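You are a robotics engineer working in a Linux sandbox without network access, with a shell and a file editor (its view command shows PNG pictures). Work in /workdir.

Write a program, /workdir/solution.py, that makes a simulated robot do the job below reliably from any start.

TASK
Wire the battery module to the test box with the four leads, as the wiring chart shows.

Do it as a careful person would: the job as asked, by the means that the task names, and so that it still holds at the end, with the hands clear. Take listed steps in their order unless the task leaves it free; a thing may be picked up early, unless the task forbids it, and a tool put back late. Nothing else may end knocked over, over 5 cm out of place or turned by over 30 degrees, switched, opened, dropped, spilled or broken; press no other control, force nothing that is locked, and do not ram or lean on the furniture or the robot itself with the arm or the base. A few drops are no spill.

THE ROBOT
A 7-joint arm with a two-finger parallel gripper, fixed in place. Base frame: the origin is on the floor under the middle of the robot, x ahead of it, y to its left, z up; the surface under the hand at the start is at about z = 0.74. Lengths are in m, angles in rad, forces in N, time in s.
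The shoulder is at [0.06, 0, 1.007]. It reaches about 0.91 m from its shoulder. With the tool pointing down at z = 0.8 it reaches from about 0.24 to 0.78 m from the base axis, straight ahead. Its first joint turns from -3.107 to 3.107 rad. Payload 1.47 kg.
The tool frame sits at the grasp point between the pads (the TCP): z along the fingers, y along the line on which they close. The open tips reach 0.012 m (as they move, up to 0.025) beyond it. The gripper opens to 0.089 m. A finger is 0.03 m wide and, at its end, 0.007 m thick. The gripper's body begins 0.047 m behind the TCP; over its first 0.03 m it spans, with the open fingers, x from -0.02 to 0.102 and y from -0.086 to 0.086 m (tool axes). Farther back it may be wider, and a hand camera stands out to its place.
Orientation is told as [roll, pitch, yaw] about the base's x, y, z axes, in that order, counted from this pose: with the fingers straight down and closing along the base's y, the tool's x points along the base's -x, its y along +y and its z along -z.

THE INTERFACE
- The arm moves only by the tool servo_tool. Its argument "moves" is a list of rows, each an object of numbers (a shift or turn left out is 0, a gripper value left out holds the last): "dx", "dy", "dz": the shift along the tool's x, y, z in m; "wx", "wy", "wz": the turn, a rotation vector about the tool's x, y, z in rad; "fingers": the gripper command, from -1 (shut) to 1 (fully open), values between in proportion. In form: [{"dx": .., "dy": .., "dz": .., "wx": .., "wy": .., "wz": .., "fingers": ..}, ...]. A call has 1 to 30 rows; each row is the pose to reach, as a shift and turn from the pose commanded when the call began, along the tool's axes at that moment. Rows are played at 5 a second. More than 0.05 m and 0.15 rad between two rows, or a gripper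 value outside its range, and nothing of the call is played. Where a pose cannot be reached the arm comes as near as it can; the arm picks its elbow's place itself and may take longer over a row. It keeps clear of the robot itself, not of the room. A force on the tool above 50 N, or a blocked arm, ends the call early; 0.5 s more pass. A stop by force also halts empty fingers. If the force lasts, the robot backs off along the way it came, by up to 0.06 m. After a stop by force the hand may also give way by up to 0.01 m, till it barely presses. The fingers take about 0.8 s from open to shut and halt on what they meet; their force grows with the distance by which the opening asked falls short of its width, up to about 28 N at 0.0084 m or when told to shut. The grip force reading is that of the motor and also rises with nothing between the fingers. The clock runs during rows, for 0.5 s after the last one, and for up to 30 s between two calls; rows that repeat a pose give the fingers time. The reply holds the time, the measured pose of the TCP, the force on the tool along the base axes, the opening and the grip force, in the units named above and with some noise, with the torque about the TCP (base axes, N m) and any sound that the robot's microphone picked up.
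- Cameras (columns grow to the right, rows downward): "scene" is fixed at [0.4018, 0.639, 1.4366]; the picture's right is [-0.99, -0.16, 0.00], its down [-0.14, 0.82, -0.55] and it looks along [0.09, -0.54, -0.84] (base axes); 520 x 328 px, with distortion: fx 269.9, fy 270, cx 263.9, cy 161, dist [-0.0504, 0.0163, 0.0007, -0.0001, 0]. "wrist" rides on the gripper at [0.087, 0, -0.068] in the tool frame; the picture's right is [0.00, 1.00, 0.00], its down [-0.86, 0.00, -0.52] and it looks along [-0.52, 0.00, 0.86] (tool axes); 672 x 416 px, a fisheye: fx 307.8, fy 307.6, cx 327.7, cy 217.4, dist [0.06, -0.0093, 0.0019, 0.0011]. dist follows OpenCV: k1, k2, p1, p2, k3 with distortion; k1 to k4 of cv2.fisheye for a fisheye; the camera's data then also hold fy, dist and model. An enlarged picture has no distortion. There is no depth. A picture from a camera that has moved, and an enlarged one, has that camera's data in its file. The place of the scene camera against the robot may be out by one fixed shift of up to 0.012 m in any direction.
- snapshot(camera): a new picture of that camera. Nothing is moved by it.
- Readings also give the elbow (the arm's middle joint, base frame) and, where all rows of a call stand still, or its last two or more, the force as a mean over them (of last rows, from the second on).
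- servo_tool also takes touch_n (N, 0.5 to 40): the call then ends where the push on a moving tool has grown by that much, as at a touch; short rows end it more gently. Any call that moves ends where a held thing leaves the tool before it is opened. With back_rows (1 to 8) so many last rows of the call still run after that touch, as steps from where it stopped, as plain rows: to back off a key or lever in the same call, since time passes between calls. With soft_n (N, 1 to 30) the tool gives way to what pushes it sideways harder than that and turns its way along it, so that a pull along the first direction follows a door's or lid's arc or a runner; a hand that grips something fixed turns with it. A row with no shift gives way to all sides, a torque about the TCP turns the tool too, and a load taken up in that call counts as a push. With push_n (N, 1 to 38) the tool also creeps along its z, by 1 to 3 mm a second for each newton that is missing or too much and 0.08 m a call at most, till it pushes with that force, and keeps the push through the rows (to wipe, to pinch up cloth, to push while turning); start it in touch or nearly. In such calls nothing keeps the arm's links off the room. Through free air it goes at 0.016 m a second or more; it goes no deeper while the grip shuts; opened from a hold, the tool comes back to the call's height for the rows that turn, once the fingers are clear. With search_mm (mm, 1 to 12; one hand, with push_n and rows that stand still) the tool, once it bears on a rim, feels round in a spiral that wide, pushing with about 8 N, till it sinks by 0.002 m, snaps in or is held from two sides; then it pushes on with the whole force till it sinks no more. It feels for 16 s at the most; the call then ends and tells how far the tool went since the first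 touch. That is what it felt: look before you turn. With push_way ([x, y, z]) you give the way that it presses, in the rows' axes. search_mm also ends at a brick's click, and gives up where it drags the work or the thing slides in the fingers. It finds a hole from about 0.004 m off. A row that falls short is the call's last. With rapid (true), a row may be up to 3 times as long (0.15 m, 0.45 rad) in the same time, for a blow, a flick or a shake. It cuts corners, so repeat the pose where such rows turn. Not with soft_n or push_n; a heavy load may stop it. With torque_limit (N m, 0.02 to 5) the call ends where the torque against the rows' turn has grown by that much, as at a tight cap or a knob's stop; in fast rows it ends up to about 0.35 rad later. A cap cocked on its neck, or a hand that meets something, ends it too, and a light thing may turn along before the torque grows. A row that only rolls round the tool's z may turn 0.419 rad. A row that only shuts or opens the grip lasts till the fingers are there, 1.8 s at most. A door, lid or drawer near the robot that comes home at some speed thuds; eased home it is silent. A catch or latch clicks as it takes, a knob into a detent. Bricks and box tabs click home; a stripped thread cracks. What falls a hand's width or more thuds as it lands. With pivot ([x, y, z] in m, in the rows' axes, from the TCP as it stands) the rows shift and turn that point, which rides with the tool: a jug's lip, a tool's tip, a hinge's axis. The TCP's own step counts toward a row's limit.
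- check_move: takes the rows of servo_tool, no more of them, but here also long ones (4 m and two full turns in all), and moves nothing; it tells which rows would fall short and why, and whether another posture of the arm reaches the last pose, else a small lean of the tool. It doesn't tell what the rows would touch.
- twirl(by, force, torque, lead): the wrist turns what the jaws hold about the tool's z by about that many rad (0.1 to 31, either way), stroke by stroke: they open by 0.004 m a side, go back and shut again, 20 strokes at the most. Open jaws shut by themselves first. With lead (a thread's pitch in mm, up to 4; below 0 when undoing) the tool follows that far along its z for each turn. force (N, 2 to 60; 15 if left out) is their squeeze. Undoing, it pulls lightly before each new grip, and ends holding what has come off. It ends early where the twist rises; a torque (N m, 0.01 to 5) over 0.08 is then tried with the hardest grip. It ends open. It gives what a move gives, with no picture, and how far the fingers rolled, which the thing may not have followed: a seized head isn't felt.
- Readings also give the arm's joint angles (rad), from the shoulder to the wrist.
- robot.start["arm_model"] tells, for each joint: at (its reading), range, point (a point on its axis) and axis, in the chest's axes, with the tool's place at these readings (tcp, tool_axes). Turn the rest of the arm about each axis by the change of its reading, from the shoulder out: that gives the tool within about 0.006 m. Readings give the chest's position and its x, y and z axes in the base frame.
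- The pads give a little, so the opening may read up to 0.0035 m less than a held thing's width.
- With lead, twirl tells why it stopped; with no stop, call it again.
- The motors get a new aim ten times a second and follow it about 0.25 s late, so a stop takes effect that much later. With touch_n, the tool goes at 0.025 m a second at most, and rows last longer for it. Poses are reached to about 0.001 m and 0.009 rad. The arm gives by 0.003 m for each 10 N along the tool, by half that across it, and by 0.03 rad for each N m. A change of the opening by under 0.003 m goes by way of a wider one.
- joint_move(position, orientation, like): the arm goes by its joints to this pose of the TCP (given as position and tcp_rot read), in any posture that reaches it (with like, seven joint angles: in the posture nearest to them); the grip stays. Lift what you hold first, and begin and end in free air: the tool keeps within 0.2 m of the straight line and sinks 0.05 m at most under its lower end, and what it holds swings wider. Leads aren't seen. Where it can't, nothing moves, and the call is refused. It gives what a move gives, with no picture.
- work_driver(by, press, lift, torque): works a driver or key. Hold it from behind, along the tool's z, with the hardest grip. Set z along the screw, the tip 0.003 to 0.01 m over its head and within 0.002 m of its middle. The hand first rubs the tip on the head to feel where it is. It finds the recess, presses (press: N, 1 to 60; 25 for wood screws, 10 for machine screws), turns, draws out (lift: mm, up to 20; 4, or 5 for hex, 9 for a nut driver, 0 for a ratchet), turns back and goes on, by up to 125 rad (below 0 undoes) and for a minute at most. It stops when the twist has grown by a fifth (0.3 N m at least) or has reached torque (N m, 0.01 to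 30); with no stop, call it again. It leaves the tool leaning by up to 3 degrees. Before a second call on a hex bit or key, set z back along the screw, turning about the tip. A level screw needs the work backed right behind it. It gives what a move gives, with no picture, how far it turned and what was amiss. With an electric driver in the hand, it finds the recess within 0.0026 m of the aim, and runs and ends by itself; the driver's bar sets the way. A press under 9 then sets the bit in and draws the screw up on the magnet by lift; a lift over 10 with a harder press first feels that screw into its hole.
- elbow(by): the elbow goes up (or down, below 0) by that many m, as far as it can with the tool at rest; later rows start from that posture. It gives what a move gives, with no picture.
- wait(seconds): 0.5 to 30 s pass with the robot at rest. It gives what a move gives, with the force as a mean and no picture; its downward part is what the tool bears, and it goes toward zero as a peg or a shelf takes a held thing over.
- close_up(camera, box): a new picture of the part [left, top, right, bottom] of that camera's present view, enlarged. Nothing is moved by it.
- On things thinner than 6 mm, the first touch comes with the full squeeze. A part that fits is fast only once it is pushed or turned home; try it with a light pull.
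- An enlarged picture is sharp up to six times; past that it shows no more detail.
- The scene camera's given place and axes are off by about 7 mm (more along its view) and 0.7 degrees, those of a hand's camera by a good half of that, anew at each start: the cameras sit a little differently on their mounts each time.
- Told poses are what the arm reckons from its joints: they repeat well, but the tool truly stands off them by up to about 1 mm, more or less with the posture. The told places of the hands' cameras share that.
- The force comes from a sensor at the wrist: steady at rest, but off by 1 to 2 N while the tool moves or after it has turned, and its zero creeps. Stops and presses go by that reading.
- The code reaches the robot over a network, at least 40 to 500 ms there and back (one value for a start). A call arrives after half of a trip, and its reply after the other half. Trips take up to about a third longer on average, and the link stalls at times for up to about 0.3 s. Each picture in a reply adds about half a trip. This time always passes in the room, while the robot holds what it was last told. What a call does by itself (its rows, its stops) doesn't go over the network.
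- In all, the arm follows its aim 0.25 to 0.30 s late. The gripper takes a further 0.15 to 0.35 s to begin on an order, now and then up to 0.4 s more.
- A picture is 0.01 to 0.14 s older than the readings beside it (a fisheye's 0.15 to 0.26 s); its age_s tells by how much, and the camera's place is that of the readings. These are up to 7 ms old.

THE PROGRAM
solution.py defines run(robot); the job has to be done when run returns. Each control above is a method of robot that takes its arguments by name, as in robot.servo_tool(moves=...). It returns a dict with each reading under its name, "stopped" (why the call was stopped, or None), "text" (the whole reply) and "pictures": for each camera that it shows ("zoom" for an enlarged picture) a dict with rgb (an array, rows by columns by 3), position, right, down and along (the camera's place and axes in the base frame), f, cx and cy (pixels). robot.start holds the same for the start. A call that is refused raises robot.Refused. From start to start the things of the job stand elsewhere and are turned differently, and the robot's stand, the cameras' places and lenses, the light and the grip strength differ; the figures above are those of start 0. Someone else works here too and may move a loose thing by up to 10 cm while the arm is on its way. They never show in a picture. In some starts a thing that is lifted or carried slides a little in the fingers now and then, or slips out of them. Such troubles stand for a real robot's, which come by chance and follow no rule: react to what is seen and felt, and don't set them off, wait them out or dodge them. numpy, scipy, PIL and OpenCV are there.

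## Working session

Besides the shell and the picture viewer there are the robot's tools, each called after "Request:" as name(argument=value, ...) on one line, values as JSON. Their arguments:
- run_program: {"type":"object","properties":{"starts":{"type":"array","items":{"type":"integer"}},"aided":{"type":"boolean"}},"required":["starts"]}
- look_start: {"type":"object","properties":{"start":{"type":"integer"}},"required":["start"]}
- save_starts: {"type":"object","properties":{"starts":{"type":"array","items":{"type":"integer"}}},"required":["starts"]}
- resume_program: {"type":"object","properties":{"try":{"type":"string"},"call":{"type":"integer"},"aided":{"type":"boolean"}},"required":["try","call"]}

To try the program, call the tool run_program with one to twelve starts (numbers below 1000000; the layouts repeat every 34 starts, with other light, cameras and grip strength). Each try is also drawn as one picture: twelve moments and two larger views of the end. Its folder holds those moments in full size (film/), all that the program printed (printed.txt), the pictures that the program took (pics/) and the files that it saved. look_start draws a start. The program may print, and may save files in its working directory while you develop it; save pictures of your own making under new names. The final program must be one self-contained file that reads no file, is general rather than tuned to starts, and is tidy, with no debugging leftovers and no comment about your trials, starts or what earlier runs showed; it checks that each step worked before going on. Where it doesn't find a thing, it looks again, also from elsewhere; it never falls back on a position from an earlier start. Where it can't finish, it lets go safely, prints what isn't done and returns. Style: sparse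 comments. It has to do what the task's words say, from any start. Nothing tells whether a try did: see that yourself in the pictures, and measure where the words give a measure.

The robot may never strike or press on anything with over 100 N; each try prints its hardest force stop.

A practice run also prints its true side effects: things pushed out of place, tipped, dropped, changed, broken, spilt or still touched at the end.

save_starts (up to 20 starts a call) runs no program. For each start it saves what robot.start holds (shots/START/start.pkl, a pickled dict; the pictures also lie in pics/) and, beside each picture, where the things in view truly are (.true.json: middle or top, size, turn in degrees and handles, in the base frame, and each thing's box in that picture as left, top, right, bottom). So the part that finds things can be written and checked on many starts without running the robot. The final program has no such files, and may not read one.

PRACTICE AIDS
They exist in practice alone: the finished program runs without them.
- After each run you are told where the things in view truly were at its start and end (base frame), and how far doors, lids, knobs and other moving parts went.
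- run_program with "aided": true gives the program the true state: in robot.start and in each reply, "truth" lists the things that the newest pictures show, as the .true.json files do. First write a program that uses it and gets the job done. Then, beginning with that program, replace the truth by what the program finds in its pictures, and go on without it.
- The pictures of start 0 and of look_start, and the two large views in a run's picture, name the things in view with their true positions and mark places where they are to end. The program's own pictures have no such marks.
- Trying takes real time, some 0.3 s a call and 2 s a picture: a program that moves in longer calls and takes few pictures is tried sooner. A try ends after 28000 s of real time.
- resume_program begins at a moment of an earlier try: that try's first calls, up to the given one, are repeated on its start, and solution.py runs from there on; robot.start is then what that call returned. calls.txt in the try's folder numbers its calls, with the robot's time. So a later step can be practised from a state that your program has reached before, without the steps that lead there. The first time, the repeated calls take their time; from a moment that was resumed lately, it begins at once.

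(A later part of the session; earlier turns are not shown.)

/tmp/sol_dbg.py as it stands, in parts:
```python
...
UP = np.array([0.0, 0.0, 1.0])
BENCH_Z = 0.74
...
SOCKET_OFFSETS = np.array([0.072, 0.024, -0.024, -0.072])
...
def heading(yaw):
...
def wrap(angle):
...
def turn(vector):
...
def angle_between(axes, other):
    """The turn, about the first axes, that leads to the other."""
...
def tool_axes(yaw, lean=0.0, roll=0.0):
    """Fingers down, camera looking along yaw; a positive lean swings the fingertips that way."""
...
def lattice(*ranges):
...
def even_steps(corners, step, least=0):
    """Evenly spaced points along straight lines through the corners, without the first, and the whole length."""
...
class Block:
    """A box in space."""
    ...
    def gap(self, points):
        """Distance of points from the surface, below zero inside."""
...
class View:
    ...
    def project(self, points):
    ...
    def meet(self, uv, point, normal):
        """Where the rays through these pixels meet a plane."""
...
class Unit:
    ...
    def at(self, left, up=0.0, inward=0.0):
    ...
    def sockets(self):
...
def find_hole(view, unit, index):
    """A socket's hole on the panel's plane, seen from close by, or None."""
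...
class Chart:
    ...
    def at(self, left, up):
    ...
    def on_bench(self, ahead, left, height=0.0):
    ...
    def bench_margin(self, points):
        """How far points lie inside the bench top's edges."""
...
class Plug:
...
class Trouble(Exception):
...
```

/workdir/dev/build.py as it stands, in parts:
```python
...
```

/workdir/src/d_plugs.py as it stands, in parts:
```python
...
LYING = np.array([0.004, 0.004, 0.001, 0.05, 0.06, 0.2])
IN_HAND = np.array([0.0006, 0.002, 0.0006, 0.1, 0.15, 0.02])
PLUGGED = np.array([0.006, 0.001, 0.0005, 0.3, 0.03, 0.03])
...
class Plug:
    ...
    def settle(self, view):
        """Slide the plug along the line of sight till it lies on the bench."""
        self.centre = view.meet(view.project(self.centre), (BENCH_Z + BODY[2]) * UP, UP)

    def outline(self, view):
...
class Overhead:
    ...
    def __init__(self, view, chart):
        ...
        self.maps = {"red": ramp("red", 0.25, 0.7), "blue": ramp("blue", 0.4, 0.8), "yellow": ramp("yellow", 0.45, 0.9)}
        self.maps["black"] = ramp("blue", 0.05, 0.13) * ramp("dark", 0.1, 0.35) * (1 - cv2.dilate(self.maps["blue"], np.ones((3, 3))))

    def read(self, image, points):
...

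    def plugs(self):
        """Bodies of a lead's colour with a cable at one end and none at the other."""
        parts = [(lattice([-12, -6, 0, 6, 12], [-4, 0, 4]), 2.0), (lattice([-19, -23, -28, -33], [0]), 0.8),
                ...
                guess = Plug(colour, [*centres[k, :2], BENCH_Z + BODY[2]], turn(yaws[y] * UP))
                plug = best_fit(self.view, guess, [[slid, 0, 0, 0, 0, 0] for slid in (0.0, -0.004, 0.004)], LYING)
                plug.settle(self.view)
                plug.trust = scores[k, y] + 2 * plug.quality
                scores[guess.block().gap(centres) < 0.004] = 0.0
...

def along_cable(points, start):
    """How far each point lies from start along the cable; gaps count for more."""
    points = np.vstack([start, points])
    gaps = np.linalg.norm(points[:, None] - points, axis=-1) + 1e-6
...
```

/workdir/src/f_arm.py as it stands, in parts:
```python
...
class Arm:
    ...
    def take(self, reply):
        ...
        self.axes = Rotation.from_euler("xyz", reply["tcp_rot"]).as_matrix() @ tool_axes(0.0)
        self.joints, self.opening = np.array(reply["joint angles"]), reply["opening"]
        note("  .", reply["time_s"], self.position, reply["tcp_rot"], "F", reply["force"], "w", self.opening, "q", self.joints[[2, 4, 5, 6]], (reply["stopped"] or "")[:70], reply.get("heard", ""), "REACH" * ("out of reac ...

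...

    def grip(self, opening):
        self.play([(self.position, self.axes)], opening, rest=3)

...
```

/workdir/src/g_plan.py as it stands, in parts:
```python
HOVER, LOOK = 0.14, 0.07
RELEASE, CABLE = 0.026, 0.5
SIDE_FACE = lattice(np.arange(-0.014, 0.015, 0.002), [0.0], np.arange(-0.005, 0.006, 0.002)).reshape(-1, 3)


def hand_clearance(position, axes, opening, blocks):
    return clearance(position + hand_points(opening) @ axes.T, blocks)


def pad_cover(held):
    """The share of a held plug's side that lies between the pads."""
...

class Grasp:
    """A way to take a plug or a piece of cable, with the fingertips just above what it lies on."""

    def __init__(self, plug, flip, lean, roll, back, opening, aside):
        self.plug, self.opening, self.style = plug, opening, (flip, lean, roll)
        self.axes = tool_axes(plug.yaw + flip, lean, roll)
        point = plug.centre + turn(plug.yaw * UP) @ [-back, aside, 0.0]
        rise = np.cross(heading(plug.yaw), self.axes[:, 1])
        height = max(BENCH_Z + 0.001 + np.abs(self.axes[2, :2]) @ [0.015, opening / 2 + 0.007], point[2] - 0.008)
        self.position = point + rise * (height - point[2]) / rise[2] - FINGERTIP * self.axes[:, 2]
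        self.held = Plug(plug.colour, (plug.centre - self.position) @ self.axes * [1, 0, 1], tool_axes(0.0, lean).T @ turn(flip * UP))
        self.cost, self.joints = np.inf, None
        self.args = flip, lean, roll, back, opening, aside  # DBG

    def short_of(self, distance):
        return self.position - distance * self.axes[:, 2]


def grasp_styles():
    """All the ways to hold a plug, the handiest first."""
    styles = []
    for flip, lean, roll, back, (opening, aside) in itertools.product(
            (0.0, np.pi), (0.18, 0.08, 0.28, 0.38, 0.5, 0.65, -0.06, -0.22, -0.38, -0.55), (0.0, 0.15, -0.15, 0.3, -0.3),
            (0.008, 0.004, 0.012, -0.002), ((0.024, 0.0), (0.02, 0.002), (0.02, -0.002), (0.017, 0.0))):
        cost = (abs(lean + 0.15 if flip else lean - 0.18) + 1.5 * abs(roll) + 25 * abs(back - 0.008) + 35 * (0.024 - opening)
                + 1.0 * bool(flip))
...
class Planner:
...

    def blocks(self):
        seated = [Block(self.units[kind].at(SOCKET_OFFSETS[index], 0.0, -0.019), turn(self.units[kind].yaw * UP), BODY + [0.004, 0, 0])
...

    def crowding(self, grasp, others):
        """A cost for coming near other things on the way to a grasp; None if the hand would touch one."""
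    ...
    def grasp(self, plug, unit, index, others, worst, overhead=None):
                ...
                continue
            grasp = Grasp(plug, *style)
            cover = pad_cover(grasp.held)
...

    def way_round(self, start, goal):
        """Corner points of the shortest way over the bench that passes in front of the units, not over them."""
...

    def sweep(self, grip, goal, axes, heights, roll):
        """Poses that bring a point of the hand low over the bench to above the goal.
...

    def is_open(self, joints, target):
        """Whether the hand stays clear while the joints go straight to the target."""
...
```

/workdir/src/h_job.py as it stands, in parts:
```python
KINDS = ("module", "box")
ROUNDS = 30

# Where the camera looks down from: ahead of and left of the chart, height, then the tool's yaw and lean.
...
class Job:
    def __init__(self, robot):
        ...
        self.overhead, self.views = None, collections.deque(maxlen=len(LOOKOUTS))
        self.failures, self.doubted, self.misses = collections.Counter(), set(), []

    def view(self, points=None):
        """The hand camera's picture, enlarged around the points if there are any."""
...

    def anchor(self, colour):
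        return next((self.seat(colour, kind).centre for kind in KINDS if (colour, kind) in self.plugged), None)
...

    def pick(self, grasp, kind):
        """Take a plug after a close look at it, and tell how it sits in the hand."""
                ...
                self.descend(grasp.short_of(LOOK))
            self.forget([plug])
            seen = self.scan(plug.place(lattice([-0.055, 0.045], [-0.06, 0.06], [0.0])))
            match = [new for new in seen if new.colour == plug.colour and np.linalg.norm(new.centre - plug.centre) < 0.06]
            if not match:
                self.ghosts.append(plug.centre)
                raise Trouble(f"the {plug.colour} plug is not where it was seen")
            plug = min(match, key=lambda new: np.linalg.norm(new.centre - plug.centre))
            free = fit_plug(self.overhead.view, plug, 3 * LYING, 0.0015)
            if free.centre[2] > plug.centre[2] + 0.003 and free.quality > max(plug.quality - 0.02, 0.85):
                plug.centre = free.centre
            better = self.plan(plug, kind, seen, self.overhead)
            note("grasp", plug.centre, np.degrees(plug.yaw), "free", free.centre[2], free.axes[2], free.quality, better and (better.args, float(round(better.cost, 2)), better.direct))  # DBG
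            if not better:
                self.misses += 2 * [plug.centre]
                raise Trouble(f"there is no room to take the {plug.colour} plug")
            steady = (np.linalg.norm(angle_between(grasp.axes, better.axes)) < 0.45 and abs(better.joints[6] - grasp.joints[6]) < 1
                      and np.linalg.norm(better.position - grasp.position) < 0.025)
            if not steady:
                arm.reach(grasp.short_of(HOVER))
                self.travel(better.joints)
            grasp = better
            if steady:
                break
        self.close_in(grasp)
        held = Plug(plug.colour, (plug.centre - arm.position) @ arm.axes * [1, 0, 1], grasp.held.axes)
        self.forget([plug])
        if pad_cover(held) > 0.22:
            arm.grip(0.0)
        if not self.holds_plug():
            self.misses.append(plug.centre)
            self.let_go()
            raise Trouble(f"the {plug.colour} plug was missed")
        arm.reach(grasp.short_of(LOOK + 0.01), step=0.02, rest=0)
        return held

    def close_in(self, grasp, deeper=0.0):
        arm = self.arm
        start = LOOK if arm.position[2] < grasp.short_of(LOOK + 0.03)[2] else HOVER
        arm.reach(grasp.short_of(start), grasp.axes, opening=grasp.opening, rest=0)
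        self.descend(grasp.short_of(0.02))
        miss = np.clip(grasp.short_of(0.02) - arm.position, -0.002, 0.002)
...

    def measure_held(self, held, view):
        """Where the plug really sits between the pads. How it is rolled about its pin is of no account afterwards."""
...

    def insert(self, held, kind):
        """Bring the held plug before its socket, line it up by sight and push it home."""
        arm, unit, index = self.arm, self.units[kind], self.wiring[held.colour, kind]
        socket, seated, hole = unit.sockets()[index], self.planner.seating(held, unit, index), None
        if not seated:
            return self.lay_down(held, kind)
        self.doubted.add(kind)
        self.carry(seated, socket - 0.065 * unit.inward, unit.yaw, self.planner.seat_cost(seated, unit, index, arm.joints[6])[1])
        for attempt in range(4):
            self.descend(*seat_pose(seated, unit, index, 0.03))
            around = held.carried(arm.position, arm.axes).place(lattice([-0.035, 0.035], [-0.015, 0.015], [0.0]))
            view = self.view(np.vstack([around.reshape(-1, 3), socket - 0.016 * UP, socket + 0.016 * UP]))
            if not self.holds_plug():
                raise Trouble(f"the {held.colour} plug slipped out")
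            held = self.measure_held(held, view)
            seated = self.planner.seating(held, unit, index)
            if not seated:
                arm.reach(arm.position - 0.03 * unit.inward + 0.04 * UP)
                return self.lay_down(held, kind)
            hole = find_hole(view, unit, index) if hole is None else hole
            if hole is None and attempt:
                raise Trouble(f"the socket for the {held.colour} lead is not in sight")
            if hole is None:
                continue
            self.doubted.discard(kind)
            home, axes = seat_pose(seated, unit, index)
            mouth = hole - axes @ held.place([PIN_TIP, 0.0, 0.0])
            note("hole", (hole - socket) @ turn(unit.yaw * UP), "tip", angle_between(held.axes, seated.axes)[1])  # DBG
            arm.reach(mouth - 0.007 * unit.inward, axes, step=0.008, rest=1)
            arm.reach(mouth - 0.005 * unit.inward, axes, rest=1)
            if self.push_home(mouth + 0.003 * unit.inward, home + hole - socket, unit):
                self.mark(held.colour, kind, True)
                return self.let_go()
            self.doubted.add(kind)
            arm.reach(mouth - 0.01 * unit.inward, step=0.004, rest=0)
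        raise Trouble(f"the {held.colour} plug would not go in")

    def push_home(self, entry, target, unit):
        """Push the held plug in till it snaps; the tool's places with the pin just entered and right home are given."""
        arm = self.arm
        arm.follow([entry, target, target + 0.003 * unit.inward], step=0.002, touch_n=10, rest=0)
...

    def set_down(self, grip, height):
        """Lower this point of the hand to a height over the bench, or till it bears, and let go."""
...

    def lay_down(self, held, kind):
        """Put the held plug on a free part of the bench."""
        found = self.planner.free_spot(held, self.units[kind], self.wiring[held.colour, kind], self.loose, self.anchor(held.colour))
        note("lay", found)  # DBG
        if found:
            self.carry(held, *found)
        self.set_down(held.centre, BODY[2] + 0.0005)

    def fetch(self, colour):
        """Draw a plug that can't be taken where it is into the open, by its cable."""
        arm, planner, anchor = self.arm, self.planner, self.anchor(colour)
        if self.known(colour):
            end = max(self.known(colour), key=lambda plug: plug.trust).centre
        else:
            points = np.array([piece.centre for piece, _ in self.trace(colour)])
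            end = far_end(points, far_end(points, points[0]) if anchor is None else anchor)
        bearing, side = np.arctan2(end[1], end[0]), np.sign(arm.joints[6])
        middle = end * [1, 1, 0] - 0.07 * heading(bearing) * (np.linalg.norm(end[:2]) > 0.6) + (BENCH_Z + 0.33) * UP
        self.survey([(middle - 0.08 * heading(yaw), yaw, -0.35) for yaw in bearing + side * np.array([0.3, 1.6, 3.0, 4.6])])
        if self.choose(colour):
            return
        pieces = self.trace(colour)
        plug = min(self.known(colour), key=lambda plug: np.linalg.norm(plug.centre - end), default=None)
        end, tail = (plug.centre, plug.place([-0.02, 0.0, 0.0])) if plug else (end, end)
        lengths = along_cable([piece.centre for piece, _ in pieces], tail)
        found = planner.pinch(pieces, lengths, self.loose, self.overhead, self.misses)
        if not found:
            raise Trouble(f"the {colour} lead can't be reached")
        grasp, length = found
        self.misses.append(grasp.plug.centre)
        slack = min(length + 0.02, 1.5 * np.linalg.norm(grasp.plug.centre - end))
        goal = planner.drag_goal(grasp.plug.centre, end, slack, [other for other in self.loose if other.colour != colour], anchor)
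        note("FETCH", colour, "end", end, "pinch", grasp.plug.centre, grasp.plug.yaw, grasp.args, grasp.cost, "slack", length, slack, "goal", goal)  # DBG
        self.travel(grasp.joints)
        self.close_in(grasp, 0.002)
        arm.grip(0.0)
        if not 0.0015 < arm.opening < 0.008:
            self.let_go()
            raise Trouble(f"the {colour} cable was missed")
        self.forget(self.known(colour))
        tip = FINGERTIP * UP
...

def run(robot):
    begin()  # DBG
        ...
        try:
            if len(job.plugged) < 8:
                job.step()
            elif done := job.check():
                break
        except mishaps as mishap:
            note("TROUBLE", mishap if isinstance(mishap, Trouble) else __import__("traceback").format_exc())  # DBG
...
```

View /workdir/dev/img/o.png

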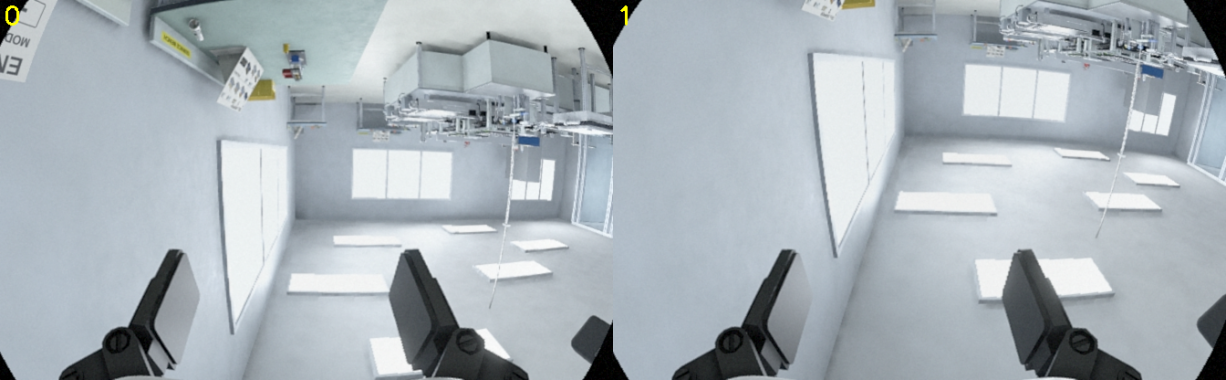

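```bash
cd /workdir; cp -r src dev/src_014; python3 - <<'E'
exec(open('/workdir/dev/ed.py').read())
# ---------------- detection
edit('d_plugs.py',
('''        self.maps["black"] = ramp("blue", 0.05, 0.13) * ramp("dark", 0.1, 0.35) * (1 - cv2.dilate(self.maps["blue"], np.ones((3, 3))))
''','''        black = ramp("blue", 0.05, 0.13) * ramp("dark", 0.1, 0.35) * (1 - cv2.dilate(self.maps["blue"], np.ones((3, 3))))
        self.maps["black"] = cv2.morphologyEx(black, cv2.MORPH_CLOSE, cv2.getStructuringElement(cv2.MORPH_ELLIPSE, (5, 5)))
'''),
('''        """Slide the plug along the line of sight till it lies on the bench."""
        self.centre = view.meet(view.project(self.centre), (BENCH_Z + BODY[2]) * UP, UP)
''','''        """Slide the plug along the line of sight till it rests on the bench."""
        slope = self.axes[2, 0]
        height = max(BODY[2] * np.sqrt(1 - slope ** 2) + BODY[0] * max(abs(slope) - 0.08, 0), 0.002 - PIN_TIP * slope)
        self.centre = view.meet(view.project(self.centre), (BENCH_Z + height) * UP, UP)
        return self
'''),
('''                plug = best_fit(self.view, guess, [[slid, 0, 0, 0, 0, 0] for slid in (0.0, -0.004, 0.004)], LYING)
                plug.settle(self.view)
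''','''                plug = self.fit(guess)
'''),
('''    def plugs(self):
''','''    def fit(self, guess):
        """The plug near this guess, lying flat or else propped up at one end."""
        slides = [[slid, 0, 0, 0, 0, 0] for slid in (0.0, -0.004, 0.004)]
        best = best_fit(self.view, guess, slides, LYING)
        for pitch in (0.25, 0.5, -0.25):
            if best.quality < 0.75:
                propped = best_fit(self.view, guess.shifted([0, 0, 0, 0, pitch, 0]).settle(self.view), slides, PROPPED)
                best = propped if propped.quality > max(best.quality + 0.1, 0.65) else best
        return best.settle(self.view)

    def plugs(self):
'''),
('''IN_HAND =''','''PROPPED = np.array([0.004, 0.004, 0.001, 0.2, 0.1, 0.2])
IN_HAND ='''),
)
between('d_plugs.py','\n\ndef along_cable',None,'')
# ---------------- arm
edit('f_arm.py',
('''    def grip(self, opening):
''','''    def relax(self):
        """Give way till nothing pushes hard on the tool."""
        for _ in range(4):
            if np.linalg.norm(self.force) > 4:
                self.follow(self.position + np.clip(0.00025 * self.force, -0.005, 0.005), rest=1)

    def grip(self, opening):
'''),
('''        self.joints, self.opening = np.array(reply["joint angles"]), reply["opening"]
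''','''        self.joints, self.opening, self.force = np.array(reply["joint angles"]), reply["opening"], np.array(reply["force"])
'''))
# ---------------- planner
between('g_plan.py','class Grasp:','def grasp_styles','''class Grasp:
    """A pose of the tool in which to close on a plug or a piece of cable, and how that will then sit in the hand."""

    def __init__(self, plug, held, position, axes, opening):
        self.plug, self.held, self.position, self.axes, self.opening = plug, held, position, axes, opening
        self.cost, self.joints = np.inf, None

    def short_of(self, distance):
        return self.position - distance * self.axes[:, 2]


def lying_grasp(plug, flip, lean, roll, back, opening, aside):
    """A grasp with the fingertips just above what the plug lies on."""
    axes = tool_axes(plug.yaw + flip, lean, roll)
    point = plug.centre + turn(plug.yaw * UP) @ [-back, aside, 0.0]
    rise = np.cross(heading(plug.yaw), axes[:, 1])
    height = max(BENCH_Z + 0.001 + np.abs(axes[2, :2]) @ [0.015, opening / 2 + 0.007], point[2] - 0.008)
    position = point + rise * (height - point[2]) / rise[2] - FINGERTIP * axes[:, 2]
    lie = turn(flip * UP) @ turn([0.0, -np.arcsin(plug.axes[2, 0]), 0.0])
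    held = Plug(plug.colour, (plug.centre - position) @ axes * [1, 0, 1], tool_axes(0.0, lean).T @ lie)
    held.args = flip, lean, roll, back, opening, aside  # DBG
    return Grasp(plug, held, position, axes, opening)


''')
between('g_plan.py','    def blocks(self):','    def crowding','''    def seated(self):
        return [Block(self.units[kind].at(SOCKET_OFFSETS[index], 0.0, -0.019), turn(self.units[kind].yaw * UP), BODY + [0.004, 0, 0])
                for kind, index in self.seats]

    def blocks(self):
        return [unit.block() for unit in self.units.values()] + (self.chart.blocks() if self.chart else []) + self.seated()

    def way_in(self, held, unit, index, wrist):
        """How to plug in a plug held this way, with the last joint now at wrist; None if it can't be done."""
        position, axes = seat_pose(held, unit, index)
        if axes[:, 0] @ unit.inward > 0 or not -0.2 < axes[:, 2] @ unit.inward < 0.5 or pad_cover(held) < 0.15:
            return None
        if hand_clearance(position, axes, RELEASE, [unit.block()]) < 0.001:
            return None
        blocks = self.blocks()
        for roll in (0.0, 0.2, -0.2, 0.35, -0.35):
            plug = held.shifted([0, 0, 0, roll, 0, 0])
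            position, axes = seat_pose(plug, unit, index)
            if all(hand_clearance(position - back * unit.inward + up * UP, axes, RELEASE, blocks) > room for back, up, room in APPROACH):
                ways = []
                for side in (2.0, -2.0):
                    home, before = (self.arm.posture(position - back * (0.085 * unit.inward - 0.04 * UP), axes, side) for back in (0, 1))
                    if home and before:
                        cost = 0.8 * max(home[1], before[1]) + 0.15 * max(abs(before[0][6] - wrist) - 1.5, 0) + 0.5 * abs(roll)
                        ways.append(WayIn(cost, before[0][6], plug))
                if ways:
                    return min(ways, key=lambda way: way.cost)
        return None

    def seating(self, held, unit, index):
        """The way in for a plug that is in the hand; the socket can tip it a little, so that the hand fits."""
        options = (tipped(held, side * angle) for angle in np.arange(0.0, 0.21, 0.04) for side in (1, -1))
        return next((way for plug in options if (way := self.way_in(plug, unit, index, self.arm.joints[6]))), None)

''')
between('g_plan.py','            grasp = Grasp(plug, *style)','    def way_round','''            grasp = lying_grasp(plug, *style)
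            cover = pad_cover(grasp.held)
            crowding = self.crowding(grasp, others) if cover > 0.3 else None
            if crowding is None:
                continue
            if style[:3] not in postures:
                postures[style[:3]] = self.postures(grasp)
            cost += crowding + max(0.5 - cover, 0) + (overhead.in_the_way(grasp) if overhead else 0.0)
            for joints, wrist, strain in postures[style[:3]] if cost < (best.cost if best else worst) else []:
                way = self.way_in(grasp.held, unit, index, wrist)
                total = cost + 0.8 * strain + (way.cost if way else 1.0 * (not style[0]))
                if total < grasp.cost:
                    grasp.cost, grasp.joints = total, joints
                    grasp.direct = way is not None  # DBG
            if grasp.cost < (best.cost if best else worst):
                best = grasp
        return best

    def pinch(self, pieces, plugs, overhead, spent):
        """The best way to take a lead by its cable, not far from one of its plugs."""
        options, best = [], None
        for piece, steepness in pieces:
            far = min((np.linalg.norm(plug.centre - piece.centre) for plug in plugs if plug.colour == piece.colour), default=0.1)
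            if far > 0.04 and self.chart.bench_margin(piece.centre) > 0.01:
                cost = 3 * far + steepness + 0.4 * sum(np.linalg.norm(piece.centre - place) < 0.025 for place in spent)
                cost += 0.15 * (piece.centre[2] > BENCH_Z + 0.01)
                options += [(cost + 0.5 * abs(askew) + 10 * lean ** 2, piece.shifted([0, 0, 0, 0, 0, askew]), flip, lean)
                            for askew in (0.0, 0.35, -0.35, 0.7, -0.7) for flip in (0.0, np.pi) for lean in (0.0, 0.15, -0.15, 0.3, -0.3)]
        for cost, piece, flip, lean in sorted(options, key=lambda option: option[0]):
            if best and cost > best.cost:
                break
            grasp = lying_grasp(piece, flip, lean, 0.0, 0.0, 0.024, 0.0)
            crowding = self.crowding(grasp, plugs)
            for joints, _, strain in self.postures(grasp) if crowding is not None else []:
                total = cost + crowding + 2 * strain + overhead.in_the_way(grasp) * (grasp.position[2] < BENCH_Z + 0.04)
                if not best or total < best.cost:
                    grasp.cost, grasp.joints, best = total, joints, grasp
        return best

    def spots(self):
        """Places on the front of the bench that the arm reaches."""
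        grid = lattice(np.arange(-0.42, -0.1, 0.025), np.arange(-0.55, 0.56, 0.025)).reshape(-1, 2)
        spots = self.chart.on_bench(grid[:, 0], grid[:, 1], BODY[2])
        return spots[(self.room(spots) > 0.055) & (np.abs(np.linalg.norm(spots[:, :2], axis=1) - 0.55) < 0.19)]

    def room(self, points):
        return np.min([block.gap(points) for block in self.blocks()], axis=0)

    def unfitness(self, points, others):
        """How poor these places are for a plug to lie in. Other leads are taken to run straight back from their plugs."""
        behind = np.arange(-0.2, 0.03, 0.02)[:, None]
        cables = np.vstack([np.zeros(3)] + [plug.centre + behind * plug.axes[:, 0] for plug in others + self.seated()])
        apart = np.linalg.norm((points[..., None, :] - cables)[..., :2], axis=-1).min(-1)
        return (8 * np.maximum(0.12 - self.room(points), 0) + 10 * np.maximum(0.09 - self.chart.bench_margin(points), 0)
                + 4 * np.maximum(np.linalg.norm(points[..., :2], axis=-1) - 0.66, 0) + 8 * np.maximum(0.06 - apart, 0))

    def lane(self, start, length, others, spent):
        """An open stretch of bench along which to draw a lead out, as its first point and its direction."""
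        spots, askew = self.spots(), np.arange(-1.2, 1.21, 0.3)
        yaws = np.arctan2(spots[:, 1], spots[:, 0])[:, None] + askew
        ways = -np.stack([np.cos(yaws), np.sin(yaws), 0 * yaws], -1)
        points = spots[:, None, None] + ways[:, :, None] * np.linspace(0.0, length, 5)[:, None]
        unfit = self.unfitness(points, others)
        detour = 0.5 * np.linalg.norm(spots - start, axis=1) + sum(0.3 * (np.linalg.norm(spots - place, axis=1) < 0.04) for place in spent)
        cost = unfit.max(-1) + unfit.mean(-1) + 0.2 * np.abs(askew) + detour[:, None]
        cost += 10 * np.maximum(0.34 - np.linalg.norm(spots[:, None, :2] + 0.2 * ways[..., :2], axis=-1), 0)
        spot, way = np.unravel_index(np.argmin(cost), cost.shape)
        return spots[spot], ways[spot, way]

    def hoist(self, held, spot):
        """Corner points that take the held part of a lead so high that all the rest hangs free over this spot."""
        start = self.arm.position + self.arm.axes @ held.centre
        return [start - 0.08 * self.arm.axes[:, 2], spot + 0.03 * heading(np.arctan2(spot[1], spot[0])) + (LEAD + 0.15) * UP]

    def free_spot(self, held, unit, index, others, anchor):
        """A place, a heading and an angle of the last joint at which to lay the held plug down, to be taken well."""
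        here, blocks, spots = held.carried(self.arm.position, self.arm.axes), self.blocks(), self.spots()
        costs = self.unfitness(spots, others) + np.linalg.norm(spots - here.centre, axis=1)
        if anchor is not None:
            costs += 5 * np.maximum(np.linalg.norm(spots - anchor, axis=1) - 0.7 * LEAD, 0)
        options = [(cost + 0.03 * abs(wrap(yaw - here.yaw)), spot, yaw) for cost, spot in zip(costs, spots)
                   for yaw in np.arctan2(spot[1], spot[0]) + np.array([-0.6, -0.3, 0.0, 0.3, 0.6])]
        for _, spot, yaw in sorted(options, key=lambda option: option[0])[:150]:
            position, axes = tool_pose(held, spot, yaw)
            if hand_clearance(position, axes, RELEASE, blocks) > 0.02:
                low, high = (self.arm.posture(position + up * UP, axes, self.arm.joints[6]) for up in (0.0, 0.12))
                if low and high and self.grasp(Plug(held.colour, spot, turn(yaw * UP)), unit, index, others, 0.7):
                    return spot, yaw, high[0][6]
        return None

''')
between('g_plan.py','    def sweep(self','    def is_open','''    def sweep(self, grip, goals, axes, wrist, heights, via):
        """Poses that bring a point of the hand through the points of via, then low over the bench to above the goals.

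        The tool turns to these axes, by the way round that takes the last joint to about wrist. Where it could
        not reach otherwise, it tilts outward."""
        arm, blocks, goal = self.arm, self.blocks(), goals[-1]
        start, twist = arm.position + arm.axes @ grip, arm.joints[6] - wrist
        orbit = np.arctan2(goal[1], goal[0]) - np.arctan2(start[1], start[0])
        twist += wrap(np.arctan2(axes[1, 0], axes[0, 0]) - np.arctan2(arm.axes[1, 0], arm.axes[0, 0]) - orbit - twist)
        rotation = angle_between(turn((orbit + twist) * UP) @ arm.axes, axes)
        way = np.vstack([self.way_round(via[-1], goals[0])[1:] if via else self.way_round(start, goals[0]), *goals[1:]])
        first = hand_clearance(arm.position, arm.axes, arm.opening, blocks)
        for height in heights:
            corners = np.vstack([start, *via, way * [1, 1, 0] + (BENCH_Z + height) * UP])
            points, _ = even_steps(corners, 0.02, np.hypot(np.linalg.norm(rotation), twist) / 0.07)
            rows = np.arange(1, len(points) + 1)
            spins = np.arctan2(points[:, 1], points[:, 0]) - np.arctan2(start[1], start[0]) + twist * rows / len(rows)
            upright = turn(spins[:, None] * UP) @ arm.axes @ turn(rotation * rows[:, None] / len(rows))
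            hinges = np.cross(points, UP) / np.linalg.norm(points[:, :2], axis=1, keepdims=True)
            needed = [next((tilt for tilt in np.arange(0.0, 0.4 + 2 * (point[2] - BENCH_Z), 0.1)
                            if arm.posture(point - turn(tilt * hinge) @ plain @ grip, turn(tilt * hinge) @ plain)), 0.0)
                      for point, hinge, plain in zip(points, hinges, upright)]
            tilts = np.minimum((needed - 0.04 * np.abs(rows[:, None] - rows)).max(1), 0.04 * np.minimum(rows, rows[::-1] - 1))
            poses = [(point - tilted @ grip, tilted) for point, tilted in zip(points, turn(tilts[:, None] * hinges) @ upright)]
            if min(hand_clearance(*pose, arm.opening, blocks) for pose in poses) > min(0.012, first - 0.002):
                break
        return poses

''')
edit('g_plan.py',
('''RELEASE, CABLE = 0.026, 0.5
''','''RELEASE = 0.026
LEAD = 0.545
'''),
('''.reshape(-1, 3)


def hand_clearance''','''.reshape(-1, 3)

# The hand's way to a socket: how far short of it, how far above it, and the room needed there.
APPROACH = ((0.0, 0.0, 0.001), (0.015, 0.0, 0.004), (0.03, 0.0, 0.005), (0.04, 0.02, 0.005), (0.05, 0.04, 0.005))
WayIn = collections.namedtuple("WayIn", "cost wrist plug")


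def hand_clearance'''))
E
grep -n "shortest_path" src/*.py
```

```text
src/a_geom.py:12:from scipy.sparse.csgraph import shortest_path
src/g_plan.py:246:        before, way = shortest_path(lengths, indices=0, return_predecessors=True)[1], [1]
```

```bash
cd /workdir; python3 - <<'E'
exec(open('/workdir/dev/ed.py').read())
edit('h_job.py',
('''self.failures, self.doubted, self.misses = collections.Counter(), set(), []
''','''self.failures, self.doubted, self.misses = collections.Counter(), set(), []
        self.holds, self.landings = {}, []
'''),
('''    def anchor(self, colour):''','''    def inspect(self, kind):
        """Look which of the sockets that were tried hold their plugs, and tell where these plugs are."""
        self.relocate(kind)
        unit, plugs = self.units[kind], []
        view = self.view(unit.at([-0.1, 0.1] * 2, [0.0, 0.0, 0.02, 0.02], [-0.06, -0.06, 0.0, 0.0]))
        for colour in (colour for colour in COLOURS if (colour, kind) in self.holds):
            seat = self.seat(colour, kind)
            fit = best_fit(view, seat, [[-out, 0, 0, 0, 0, 0] for out in (0.0, 0.005, 0.01)], PLUGGED)
            empty = find_hole(view, unit, self.wiring[colour, kind]) is not None
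            note("check", colour, kind, (fit.centre - seat.centre) @ seat.axes, fit.quality, empty)  # DBG
            if (fit.quality < 0.5) if empty else (fit.quality > 0.65):
                self.mark(colour, kind, not empty)
            if (colour, kind) in self.plugged:
                plugs.append(Plug(colour, fit.centre, seat.axes) if fit.quality > 0.6 else seat)
        return plugs

    def anchor(self, colour):'''),
('''    def pick(self, grasp, kind):''','''    def handy(self, plug, kind):
        """Whether a plug lies so that it will be easy to take, even if it gets nudged."""
        others = [other for other in self.loose if other.colour != plug.colour]
        return self.planner.room(plug.centre) > 0.07 and self.planner.grasp(plug, self.units[kind], self.wiring[plug.colour, kind], others, 0.9)

    def pick(self, grasp, kind):'''),
('''                self.ghosts.append(plug.centre)
''','''                self.ghosts.append(plug.centre)
                self.misses.append(plug.centre)
'''),
('''            free = fit_plug(self.overhead.view, plug, 3 * LYING, 0.0015)
            if free.centre[2] > plug.centre[2] + 0.003 and free.quality > max(plug.quality - 0.02, 0.85):
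''','''            free = fit_plug(self.overhead.view, plug, 3 * LYING, 0.0015)
            if free.centre[2] > plug.centre[2] + 0.003 and free.quality > max(plug.quality - 0.02, 0.85):
'''),
('(better.args,','(better.held.args,'),
)
between('h_job.py','''        self.close_in(grasp)
        held = Plug(plug.colour, (plug.centre''','    def measure_held','''        self.forget([plug])
        held = self.take(grasp)
        arm.reach(grasp.short_of(LOOK + 0.01), step=0.02, rest=0)
        return held

    def unplug(self, plug, kind):
        """Take hold of a plug in its socket the way it was put there, and draw it out."""
        arm, unit, held = self.arm, self.units[kind], self.holds[plug.colour, kind]
        grasp = Grasp(plug, held, *tool_pose(held, plug.centre, unit.yaw), RELEASE)
        postures = self.planner.postures(grasp)
        if not postures:
            raise Trouble(f"the {plug.colour} plug can't be reached in its socket")
        note("UNPLUG", plug.colour, kind)  # DBG
        self.doubted.add(kind)
        self.travel(min(postures, key=lambda posture: posture[2])[0])
        held = self.take(grasp)
        self.mark(plug.colour, kind, False)
        arm.follow(arm.position - 0.04 * unit.inward, step=0.002)
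        if not self.holds_plug() or arm.force @ unit.inward > 8:
            self.let_go()
            raise Trouble(f"the {plug.colour} plug would not come out")
        return held

    def take(self, grasp):
        arm, plug = self.arm, grasp.plug
        self.close_in(grasp, 0.007 * abs(grasp.axes[2, 1]))
        held = Plug(plug.colour, (plug.centre - arm.position) @ arm.axes * [1, 0, 1], grasp.held.axes)
        if pad_cover(held) > 0.2:
            arm.grip(0.0)
        if not self.holds_plug():
            self.misses.append(plug.centre)
            self.let_go()
            raise Trouble(f"the {plug.colour} plug was missed")
        return held

    def close_in(self, grasp, deeper):
        arm = self.arm
        start = LOOK if arm.position[2] < grasp.short_of(LOOK + 0.03)[2] else HOVER
        arm.reach(grasp.short_of(start), grasp.axes, opening=grasp.opening, rest=0)
        self.descend(grasp.short_of(0.02))
        miss = np.clip(grasp.short_of(0.02) - arm.position, -0.002, 0.002)
        arm.follow(grasp.short_of(-deeper) + miss, step=0.003, touch_n=4)

    def holds_plug(self):
        return 0.0105 < self.arm.opening < 0.0156

    def descend(self, position, axes=None):
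        if not self.arm.follow(position, axes, step=0.005, touch_n=7, rest=1):
            self.doubted.update(KINDS)
            raise Trouble("the hand met something")

    def carry(self, grip, goals, axes, wrist, heights=CARRY_HEIGHTS, via=()):
        """Bring what is held to above the goals in turn. A tug that passes is no reason to give up."""
        arm, opening = self.arm, self.arm.opening
        poses = self.planner.sweep(grip, goals, axes, wrist, heights, via)
        for _ in range(4):
            through = arm.play(poses, touch_n=8)
            if arm.opening < 0.4 * opening:
                raise Trouble("a lead slipped out of the fingers")
            if through:
                return
            if np.linalg.norm(arm.force) > 5:
                break
            apart = [np.linalg.norm(np.r_[place - arm.position, 0.3 * angle_between(arm.axes, turned)]) for place, turned in poses]
            poses = poses[np.argmin(apart):]
        raise Trouble("a lead was held up on the way")

    def swung(self, goal):
        """Upright axes for the tool at a goal, which need no turn of the wrist."""
        arm = self.arm
        orbit = np.arctan2(goal[1], goal[0]) - np.arctan2(arm.position[1], arm.position[0])
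        return tool_axes(np.arctan2(arm.axes[1, 1], arm.axes[0, 1]) - np.pi / 2 + orbit)

    def lane(self, held, length):
        others = [plug for plug in self.loose if plug.colour != held.colour]
        spot, way = self.planner.lane(self.arm.position, length, others, self.landings)
        self.landings.append(spot)
        note("LANE", held.colour, spot, way)  # DBG
        return spot, way

    def lay_out(self, held):
        """Corner points that lift a lead by the held plug and land its other plug in the open, tail towards the hand."""
        spot, way = self.lane(held, 0.06)
        self.forget(self.known(held.colour))
        corners = self.planner.hoist(held, spot)
        return [*corners, corners[-1] - 0.13 * UP, corners[-1] - 0.19 * UP + 0.2 * way]

''')
between('h_job.py','    def insert(self','    def set_down','''    def insert(self, held, kind):
        """Bring the held plug before its socket, line it up by sight and push it home."""
        arm, colour, unit, index = self.arm, held.colour, self.units[kind], self.wiring[held.colour, kind]
        socket, way, hole = unit.sockets()[index], self.planner.seating(held, unit, index), None
        if not way:
            return self.lay_down(held, kind)
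        rest = [other for other in self.open_ends(colour) if other != kind]
        awkward = rest and not any(self.handy(plug, *rest) and not self.given_up(plug) for plug in self.known(colour))
        self.doubted.add(kind)
        self.carry(held.centre, [socket - 0.065 * unit.inward], seat_pose(way.plug, unit, index)[1], way.wrist,
                   via=self.lay_out(held) if awkward else ())
        for attempt in range(4):
            position, axes = seat_pose(way.plug, unit, index, 0.03)
            self.descend(position + attempt * (hole is None) * (0.005 * UP - 0.008 * unit.inward), axes)
            around = held.carried(arm.position, arm.axes).place(lattice([-0.035, 0.035], [-0.015, 0.015], [0.0]))
            view = self.view(np.vstack([around.reshape(-1, 3), socket - 0.016 * UP, socket + 0.016 * UP]))
            if not self.holds_plug():
                raise Trouble(f"the {colour} plug slipped out")
            held = self.measure_held(held, view)
            way = self.planner.seating(held, unit, index)
            if not way:
                arm.reach(arm.position - 0.02 * unit.inward + 0.04 * UP)
                return self.lay_down(held, kind)
            hole = find_hole(view, unit, index) if hole is None else hole
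            if hole is None:
                if attempt > 1:
                    raise Trouble(f"the socket for the {colour} lead is not in sight")
                continue
            home, axes = seat_pose(way.plug, unit, index)
            mouth = hole - axes @ held.place([PIN_TIP, 0.0, 0.0])
            note("hole", (hole - socket) @ turn(unit.yaw * UP), "tip", angle_between(held.axes, way.plug.axes))  # DBG
            arm.reach(mouth - 0.007 * unit.inward, axes, step=0.008, rest=1)
            arm.reach(mouth - 0.005 * unit.inward, axes, rest=1)
            self.holds[colour, kind] = way.plug
            if self.push_home(mouth + 0.003 * unit.inward, home + hole - socket, unit):
                self.mark(colour, kind, True)
                if not attempt:
                    self.doubted.discard(kind)
                return self.let_go()
            arm.relax()
            arm.reach(mouth - 0.014 * unit.inward, step=0.003, rest=1)
        raise Trouble(f"the {colour} plug would not go in")

    def push_home(self, entry, target, unit):
        """Push the held plug in till it snaps; the tool's places with the pin just entered and right home are given."""
        arm = self.arm
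        arm.follow([entry, target, target + 0.003 * unit.inward], step=0.002, touch_n=10, rest=0)
        note("in", (target - arm.position) @ turn(unit.yaw * UP), arm.snapped())  # DBG
        for force in (18, 22, 26, 29):
            if arm.snapped():
                break
            if (target - arm.position) @ unit.inward > 0.008:
                if force > 18:
                    break
                place, feel = arm.position, {"search_mm": 5}
            else:
                sag = (target - arm.position + 0.0002 * arm.force)[2] if force > 18 else 0.0015
                place, feel = arm.position + np.clip(sag, -0.003, 0.003) * UP, {}
            arm.play([(place, arm.axes)], rest=5, push_n=force, push_way=(unit.inward @ arm.axes).tolist(), **feel)
            note("pushed", force, feel, (target - arm.position) @ turn(unit.yaw * UP), arm.snapped())  # DBG
        return arm.snapped()

    def let_go(self):
        arm = self.arm
        arm.relax()
        arm.grip(max(RELEASE, arm.opening + 0.004))
        arm.follow(arm.position - 0.02 * arm.axes[:, 2], step=0.01, rest=0)
        arm.follow(arm.position - max(BENCH_Z + 0.165 - arm.position[2], 0.0) * arm.axes[:, 2], rest=0)

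''')
between('h_job.py','    def lay_down(self',"def run(robot)",'''    def lay_down(self, held, kind):
        """Put the held plug on a free part of the bench."""
        others = [plug for plug in self.loose if plug.colour != held.colour]
        found = self.planner.free_spot(held, self.units[kind], self.wiring[held.colour, kind], others, self.anchor(held.colour))
        note("lay", found)  # DBG
        if not found:
            return self.put_away()
        spot, yaw, wrist = found
        self.carry(held.centre, [spot], tool_pose(held, spot, yaw)[1], wrist)
        self.set_down(held.centre, BODY[2] + 0.0005)

    def put_away(self):
        """Lay down whatever is held, clear of the units, and draw the hand back."""
        arm = self.arm
        if arm.opening < 0.001 or arm.reply["grasp_force"] < 8:
            if arm.position[2] < BENCH_Z + 0.15:
                self.let_go()
            return
        arm.relax()
        spots = self.planner.spots()
        spot = spots[np.argmin(self.planner.unfitness(spots, self.loose) + 4 * np.linalg.norm(spots - arm.position * [1, 1, 0] - BENCH_Z * UP, axis=1))]
        with contextlib.suppress(Trouble):
            self.carry(TIPS, [spot], self.swung(spot), arm.joints[6], DRAG_HEIGHTS[1:])
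        self.set_down(TIPS, 0.003)

    def look_round(self, colour):
        """Look from several sides at the place of a lead's loose plug, or else of its cable."""
        if self.known(colour):
            place = max(self.known(colour), key=lambda plug: plug.trust).centre
        else:
            points = np.array([piece.centre for piece, _ in self.trace(colour)])
            place = points[np.argmin(np.linalg.norm(points - np.median(points, axis=0), axis=1))]
        bearing, side = np.arctan2(place[1], place[0]), np.sign(self.arm.joints[6])
        middle = place * [1, 1, 0] - 0.07 * heading(bearing) * (np.linalg.norm(place[:2]) > 0.6) + (BENCH_Z + 0.33) * UP
        self.survey([(middle - 0.08 * heading(yaw), yaw, -0.35) for yaw in bearing + side * np.array([0.3, 1.6, 3.0, 4.6])])

    def trace(self, colour):
        pieces = cable_pieces(trace_cable(list(self.views), colour, self.planner.chart, self.planner.blocks()), colour)
        note("trace", colour, len(self.views), len(pieces))  # DBG
        if not pieces:
            raise Trouble(f"the {colour} lead is not in sight")
        return pieces

    def fetch(self, colour):
        """Bring a lead into the open by its cable; if a unit is in the way, the lead is lifted over it."""
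        arm, planner = self.arm, self.planner
        grasp = planner.pinch(self.trace(colour), self.loose, self.overhead, self.misses)
        if not grasp:
            raise Trouble(f"the {colour} lead can't be reached")
        self.misses.append(grasp.plug.centre)
        note("FETCH", colour, "pinch", grasp.plug.centre, grasp.plug.yaw, grasp.held.args, grasp.cost)  # DBG
        self.travel(grasp.joints)
        self.close_in(grasp, 0.002)
        arm.grip(0.0)
        if not 0.0015 < arm.opening < 0.0156:
            self.let_go()
            raise Trouble(f"the {colour} cable was missed")
        spot, way = self.lane(grasp.held, 0.2)
        plugs = self.known(colour)
        free = plugs and all(planner.room(np.linspace(plug.centre, spot, 40)).min() > 0.015 for plug in [grasp.plug, *plugs])
        self.forget(plugs)
        arm.follow(grasp.short_of(0.03 if free else LOOK), step=0.005, touch_n=8, rest=0)
        goals = [spot, spot + 0.2 * way]
        self.carry(TIPS, goals, self.swung(goals[-1]), arm.joints[6], DRAG_HEIGHTS, () if free else planner.hoist(grasp.held, spot))
        self.set_down(TIPS, 0.003)

    def given_up(self, plug):
        return sum(np.linalg.norm(plug.centre - miss) < 0.012 for miss in self.misses) > 1

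    def choose(self, colour):
        """The best grasp on a plug of this lead, and the unit that it is to go to."""
        options = []
        for plug in self.known(colour):
            if not self.given_up(plug):
                kind = min(self.open_ends(colour), key=lambda kind: np.linalg.norm(self.units[kind].middle - plug.centre))
                options += [(grasp, kind) for grasp in [self.plan(plug, kind, self.loose)] if grasp]
        return min(options, key=lambda option: option[0].cost + 2 * max(4.2 - option[0].plug.trust, 0), default=None)

    def next_colour(self):
        """One lead at a time. Short links go first, so that the long ones come to lie over them; hemmed-in leads wait."""
        def rank(colour):
            spread = np.linalg.norm(self.seat(colour, "module").centre - self.seat(colour, "box").centre)
            hemmed = any(self.planner.room(plug.centre) < 0.07 for plug in self.known(colour))
            return self.failures[colour] // 5, len(self.open_ends(colour)), spread + 0.07 * hemmed

        return min((colour for colour in COLOURS if self.open_ends(colour)), key=rank)

    def connect(self):
        """Plug in one more end, or make a lead easier to take."""
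        colour, count = self.next_colour(), len(self.plugged)
        self.failures[colour] += 1
        if not self.known(colour):
            self.survey(self.lookouts(len(LOOKOUTS)), until=lambda: self.known(colour))
            self.ghosts.clear()
        choice, ends = self.choose(colour), self.open_ends(colour)
        if not choice and (self.known(colour) or len(ends) == 2):
            self.look_round(colour)
            choice = self.choose(colour)
        if choice:
            grasp, kind = choice
            note("CHOICE", colour, kind, grasp.plug.centre, grasp.held.args, grasp.cost, grasp.direct)  # DBG
            self.insert(self.pick(grasp, kind), kind)
        elif len(ends) == 2:
            self.fetch(colour)
        else:
            kind = next(kind for kind in KINDS if kind not in ends)
            self.misses += 2 * [plug.centre for plug in self.known(colour)]
            for plug in self.inspect(kind):
                if plug.colour == colour:
                    self.insert(self.unplug(plug, kind), kind)
        if len(self.plugged) > count and len(ends) == 1:
            self.failures[colour] = 0

    def check(self):
        """Look at every plug in its socket; True if all are home. One that stands proud is put in afresh."""
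        for kind in KINDS if self.arm.joints[6] < 0 else KINDS[::-1]:
            for plug in self.inspect(kind):
                proud = (self.seat(plug.colour, kind).centre - plug.centre) @ self.units[kind].inward > 0.004
                if proud and self.failures[plug.colour, kind] < 2:
                    self.failures[plug.colour, kind] += 1
                    self.insert(self.unplug(plug, kind), kind)
                    return False
        return len(self.plugged) == 8

    def step(self):
        """Do the next thing; True once all is done and checked."""
        if not self.wiring:
            self.study()
            self.survey(self.lookouts(3))
        if len(self.plugged) == 8:
            return self.check()
        while self.doubted:
            self.inspect(self.doubted.pop())
        if len(self.plugged) < 8:
            self.connect()
        return False


''')
edit('h_job.py',
('''            if len(job.plugged) < 8:
                job.step()
            elif done := job.check():
                break
''','''            if done := job.step():
                break
'''),
('''ROUNDS = 30
''','''ROUNDS = 36
CARRY_HEIGHTS = (0.085, 0.115, 0.15)
DRAG_HEIGHTS = (0.035, 0.06, *CARRY_HEIGHTS)
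TIPS = FINGERTIP * UP
'''))
E
python3 dev/build.py && python3 -c "import solution"; python3 dev/t_det.py 014_start55 18 20; python3 dev/t_det.py 014_start50 $(awk '/^PIC/{p=$2} /not where/{print p}' runs/014_start50/log.txt | head -4)
```

```text
18 0.0 0.2 black[0.534 0.068 0.747] 81 t4.2 q0.81;
20 0.0 0.2 black[0.534 0.068 0.747] 81 t4.3 q0.83;
26 0.0 0.8 yellow[ 0.608 -0.359  0.746] -40 t4.4 q0.94; yellow[ 0.618 -0.339  0.746] -23 t3.9 q1.00;
38 0.0 0.4 yellow[ 0.473 -0.303  0.749] -114 t3.7 q0.89;
40 0.0 0.6
46 0.0 0.2 yellow[ 0.471 -0.307  0.753] -113 t3.8 q0.95;
```

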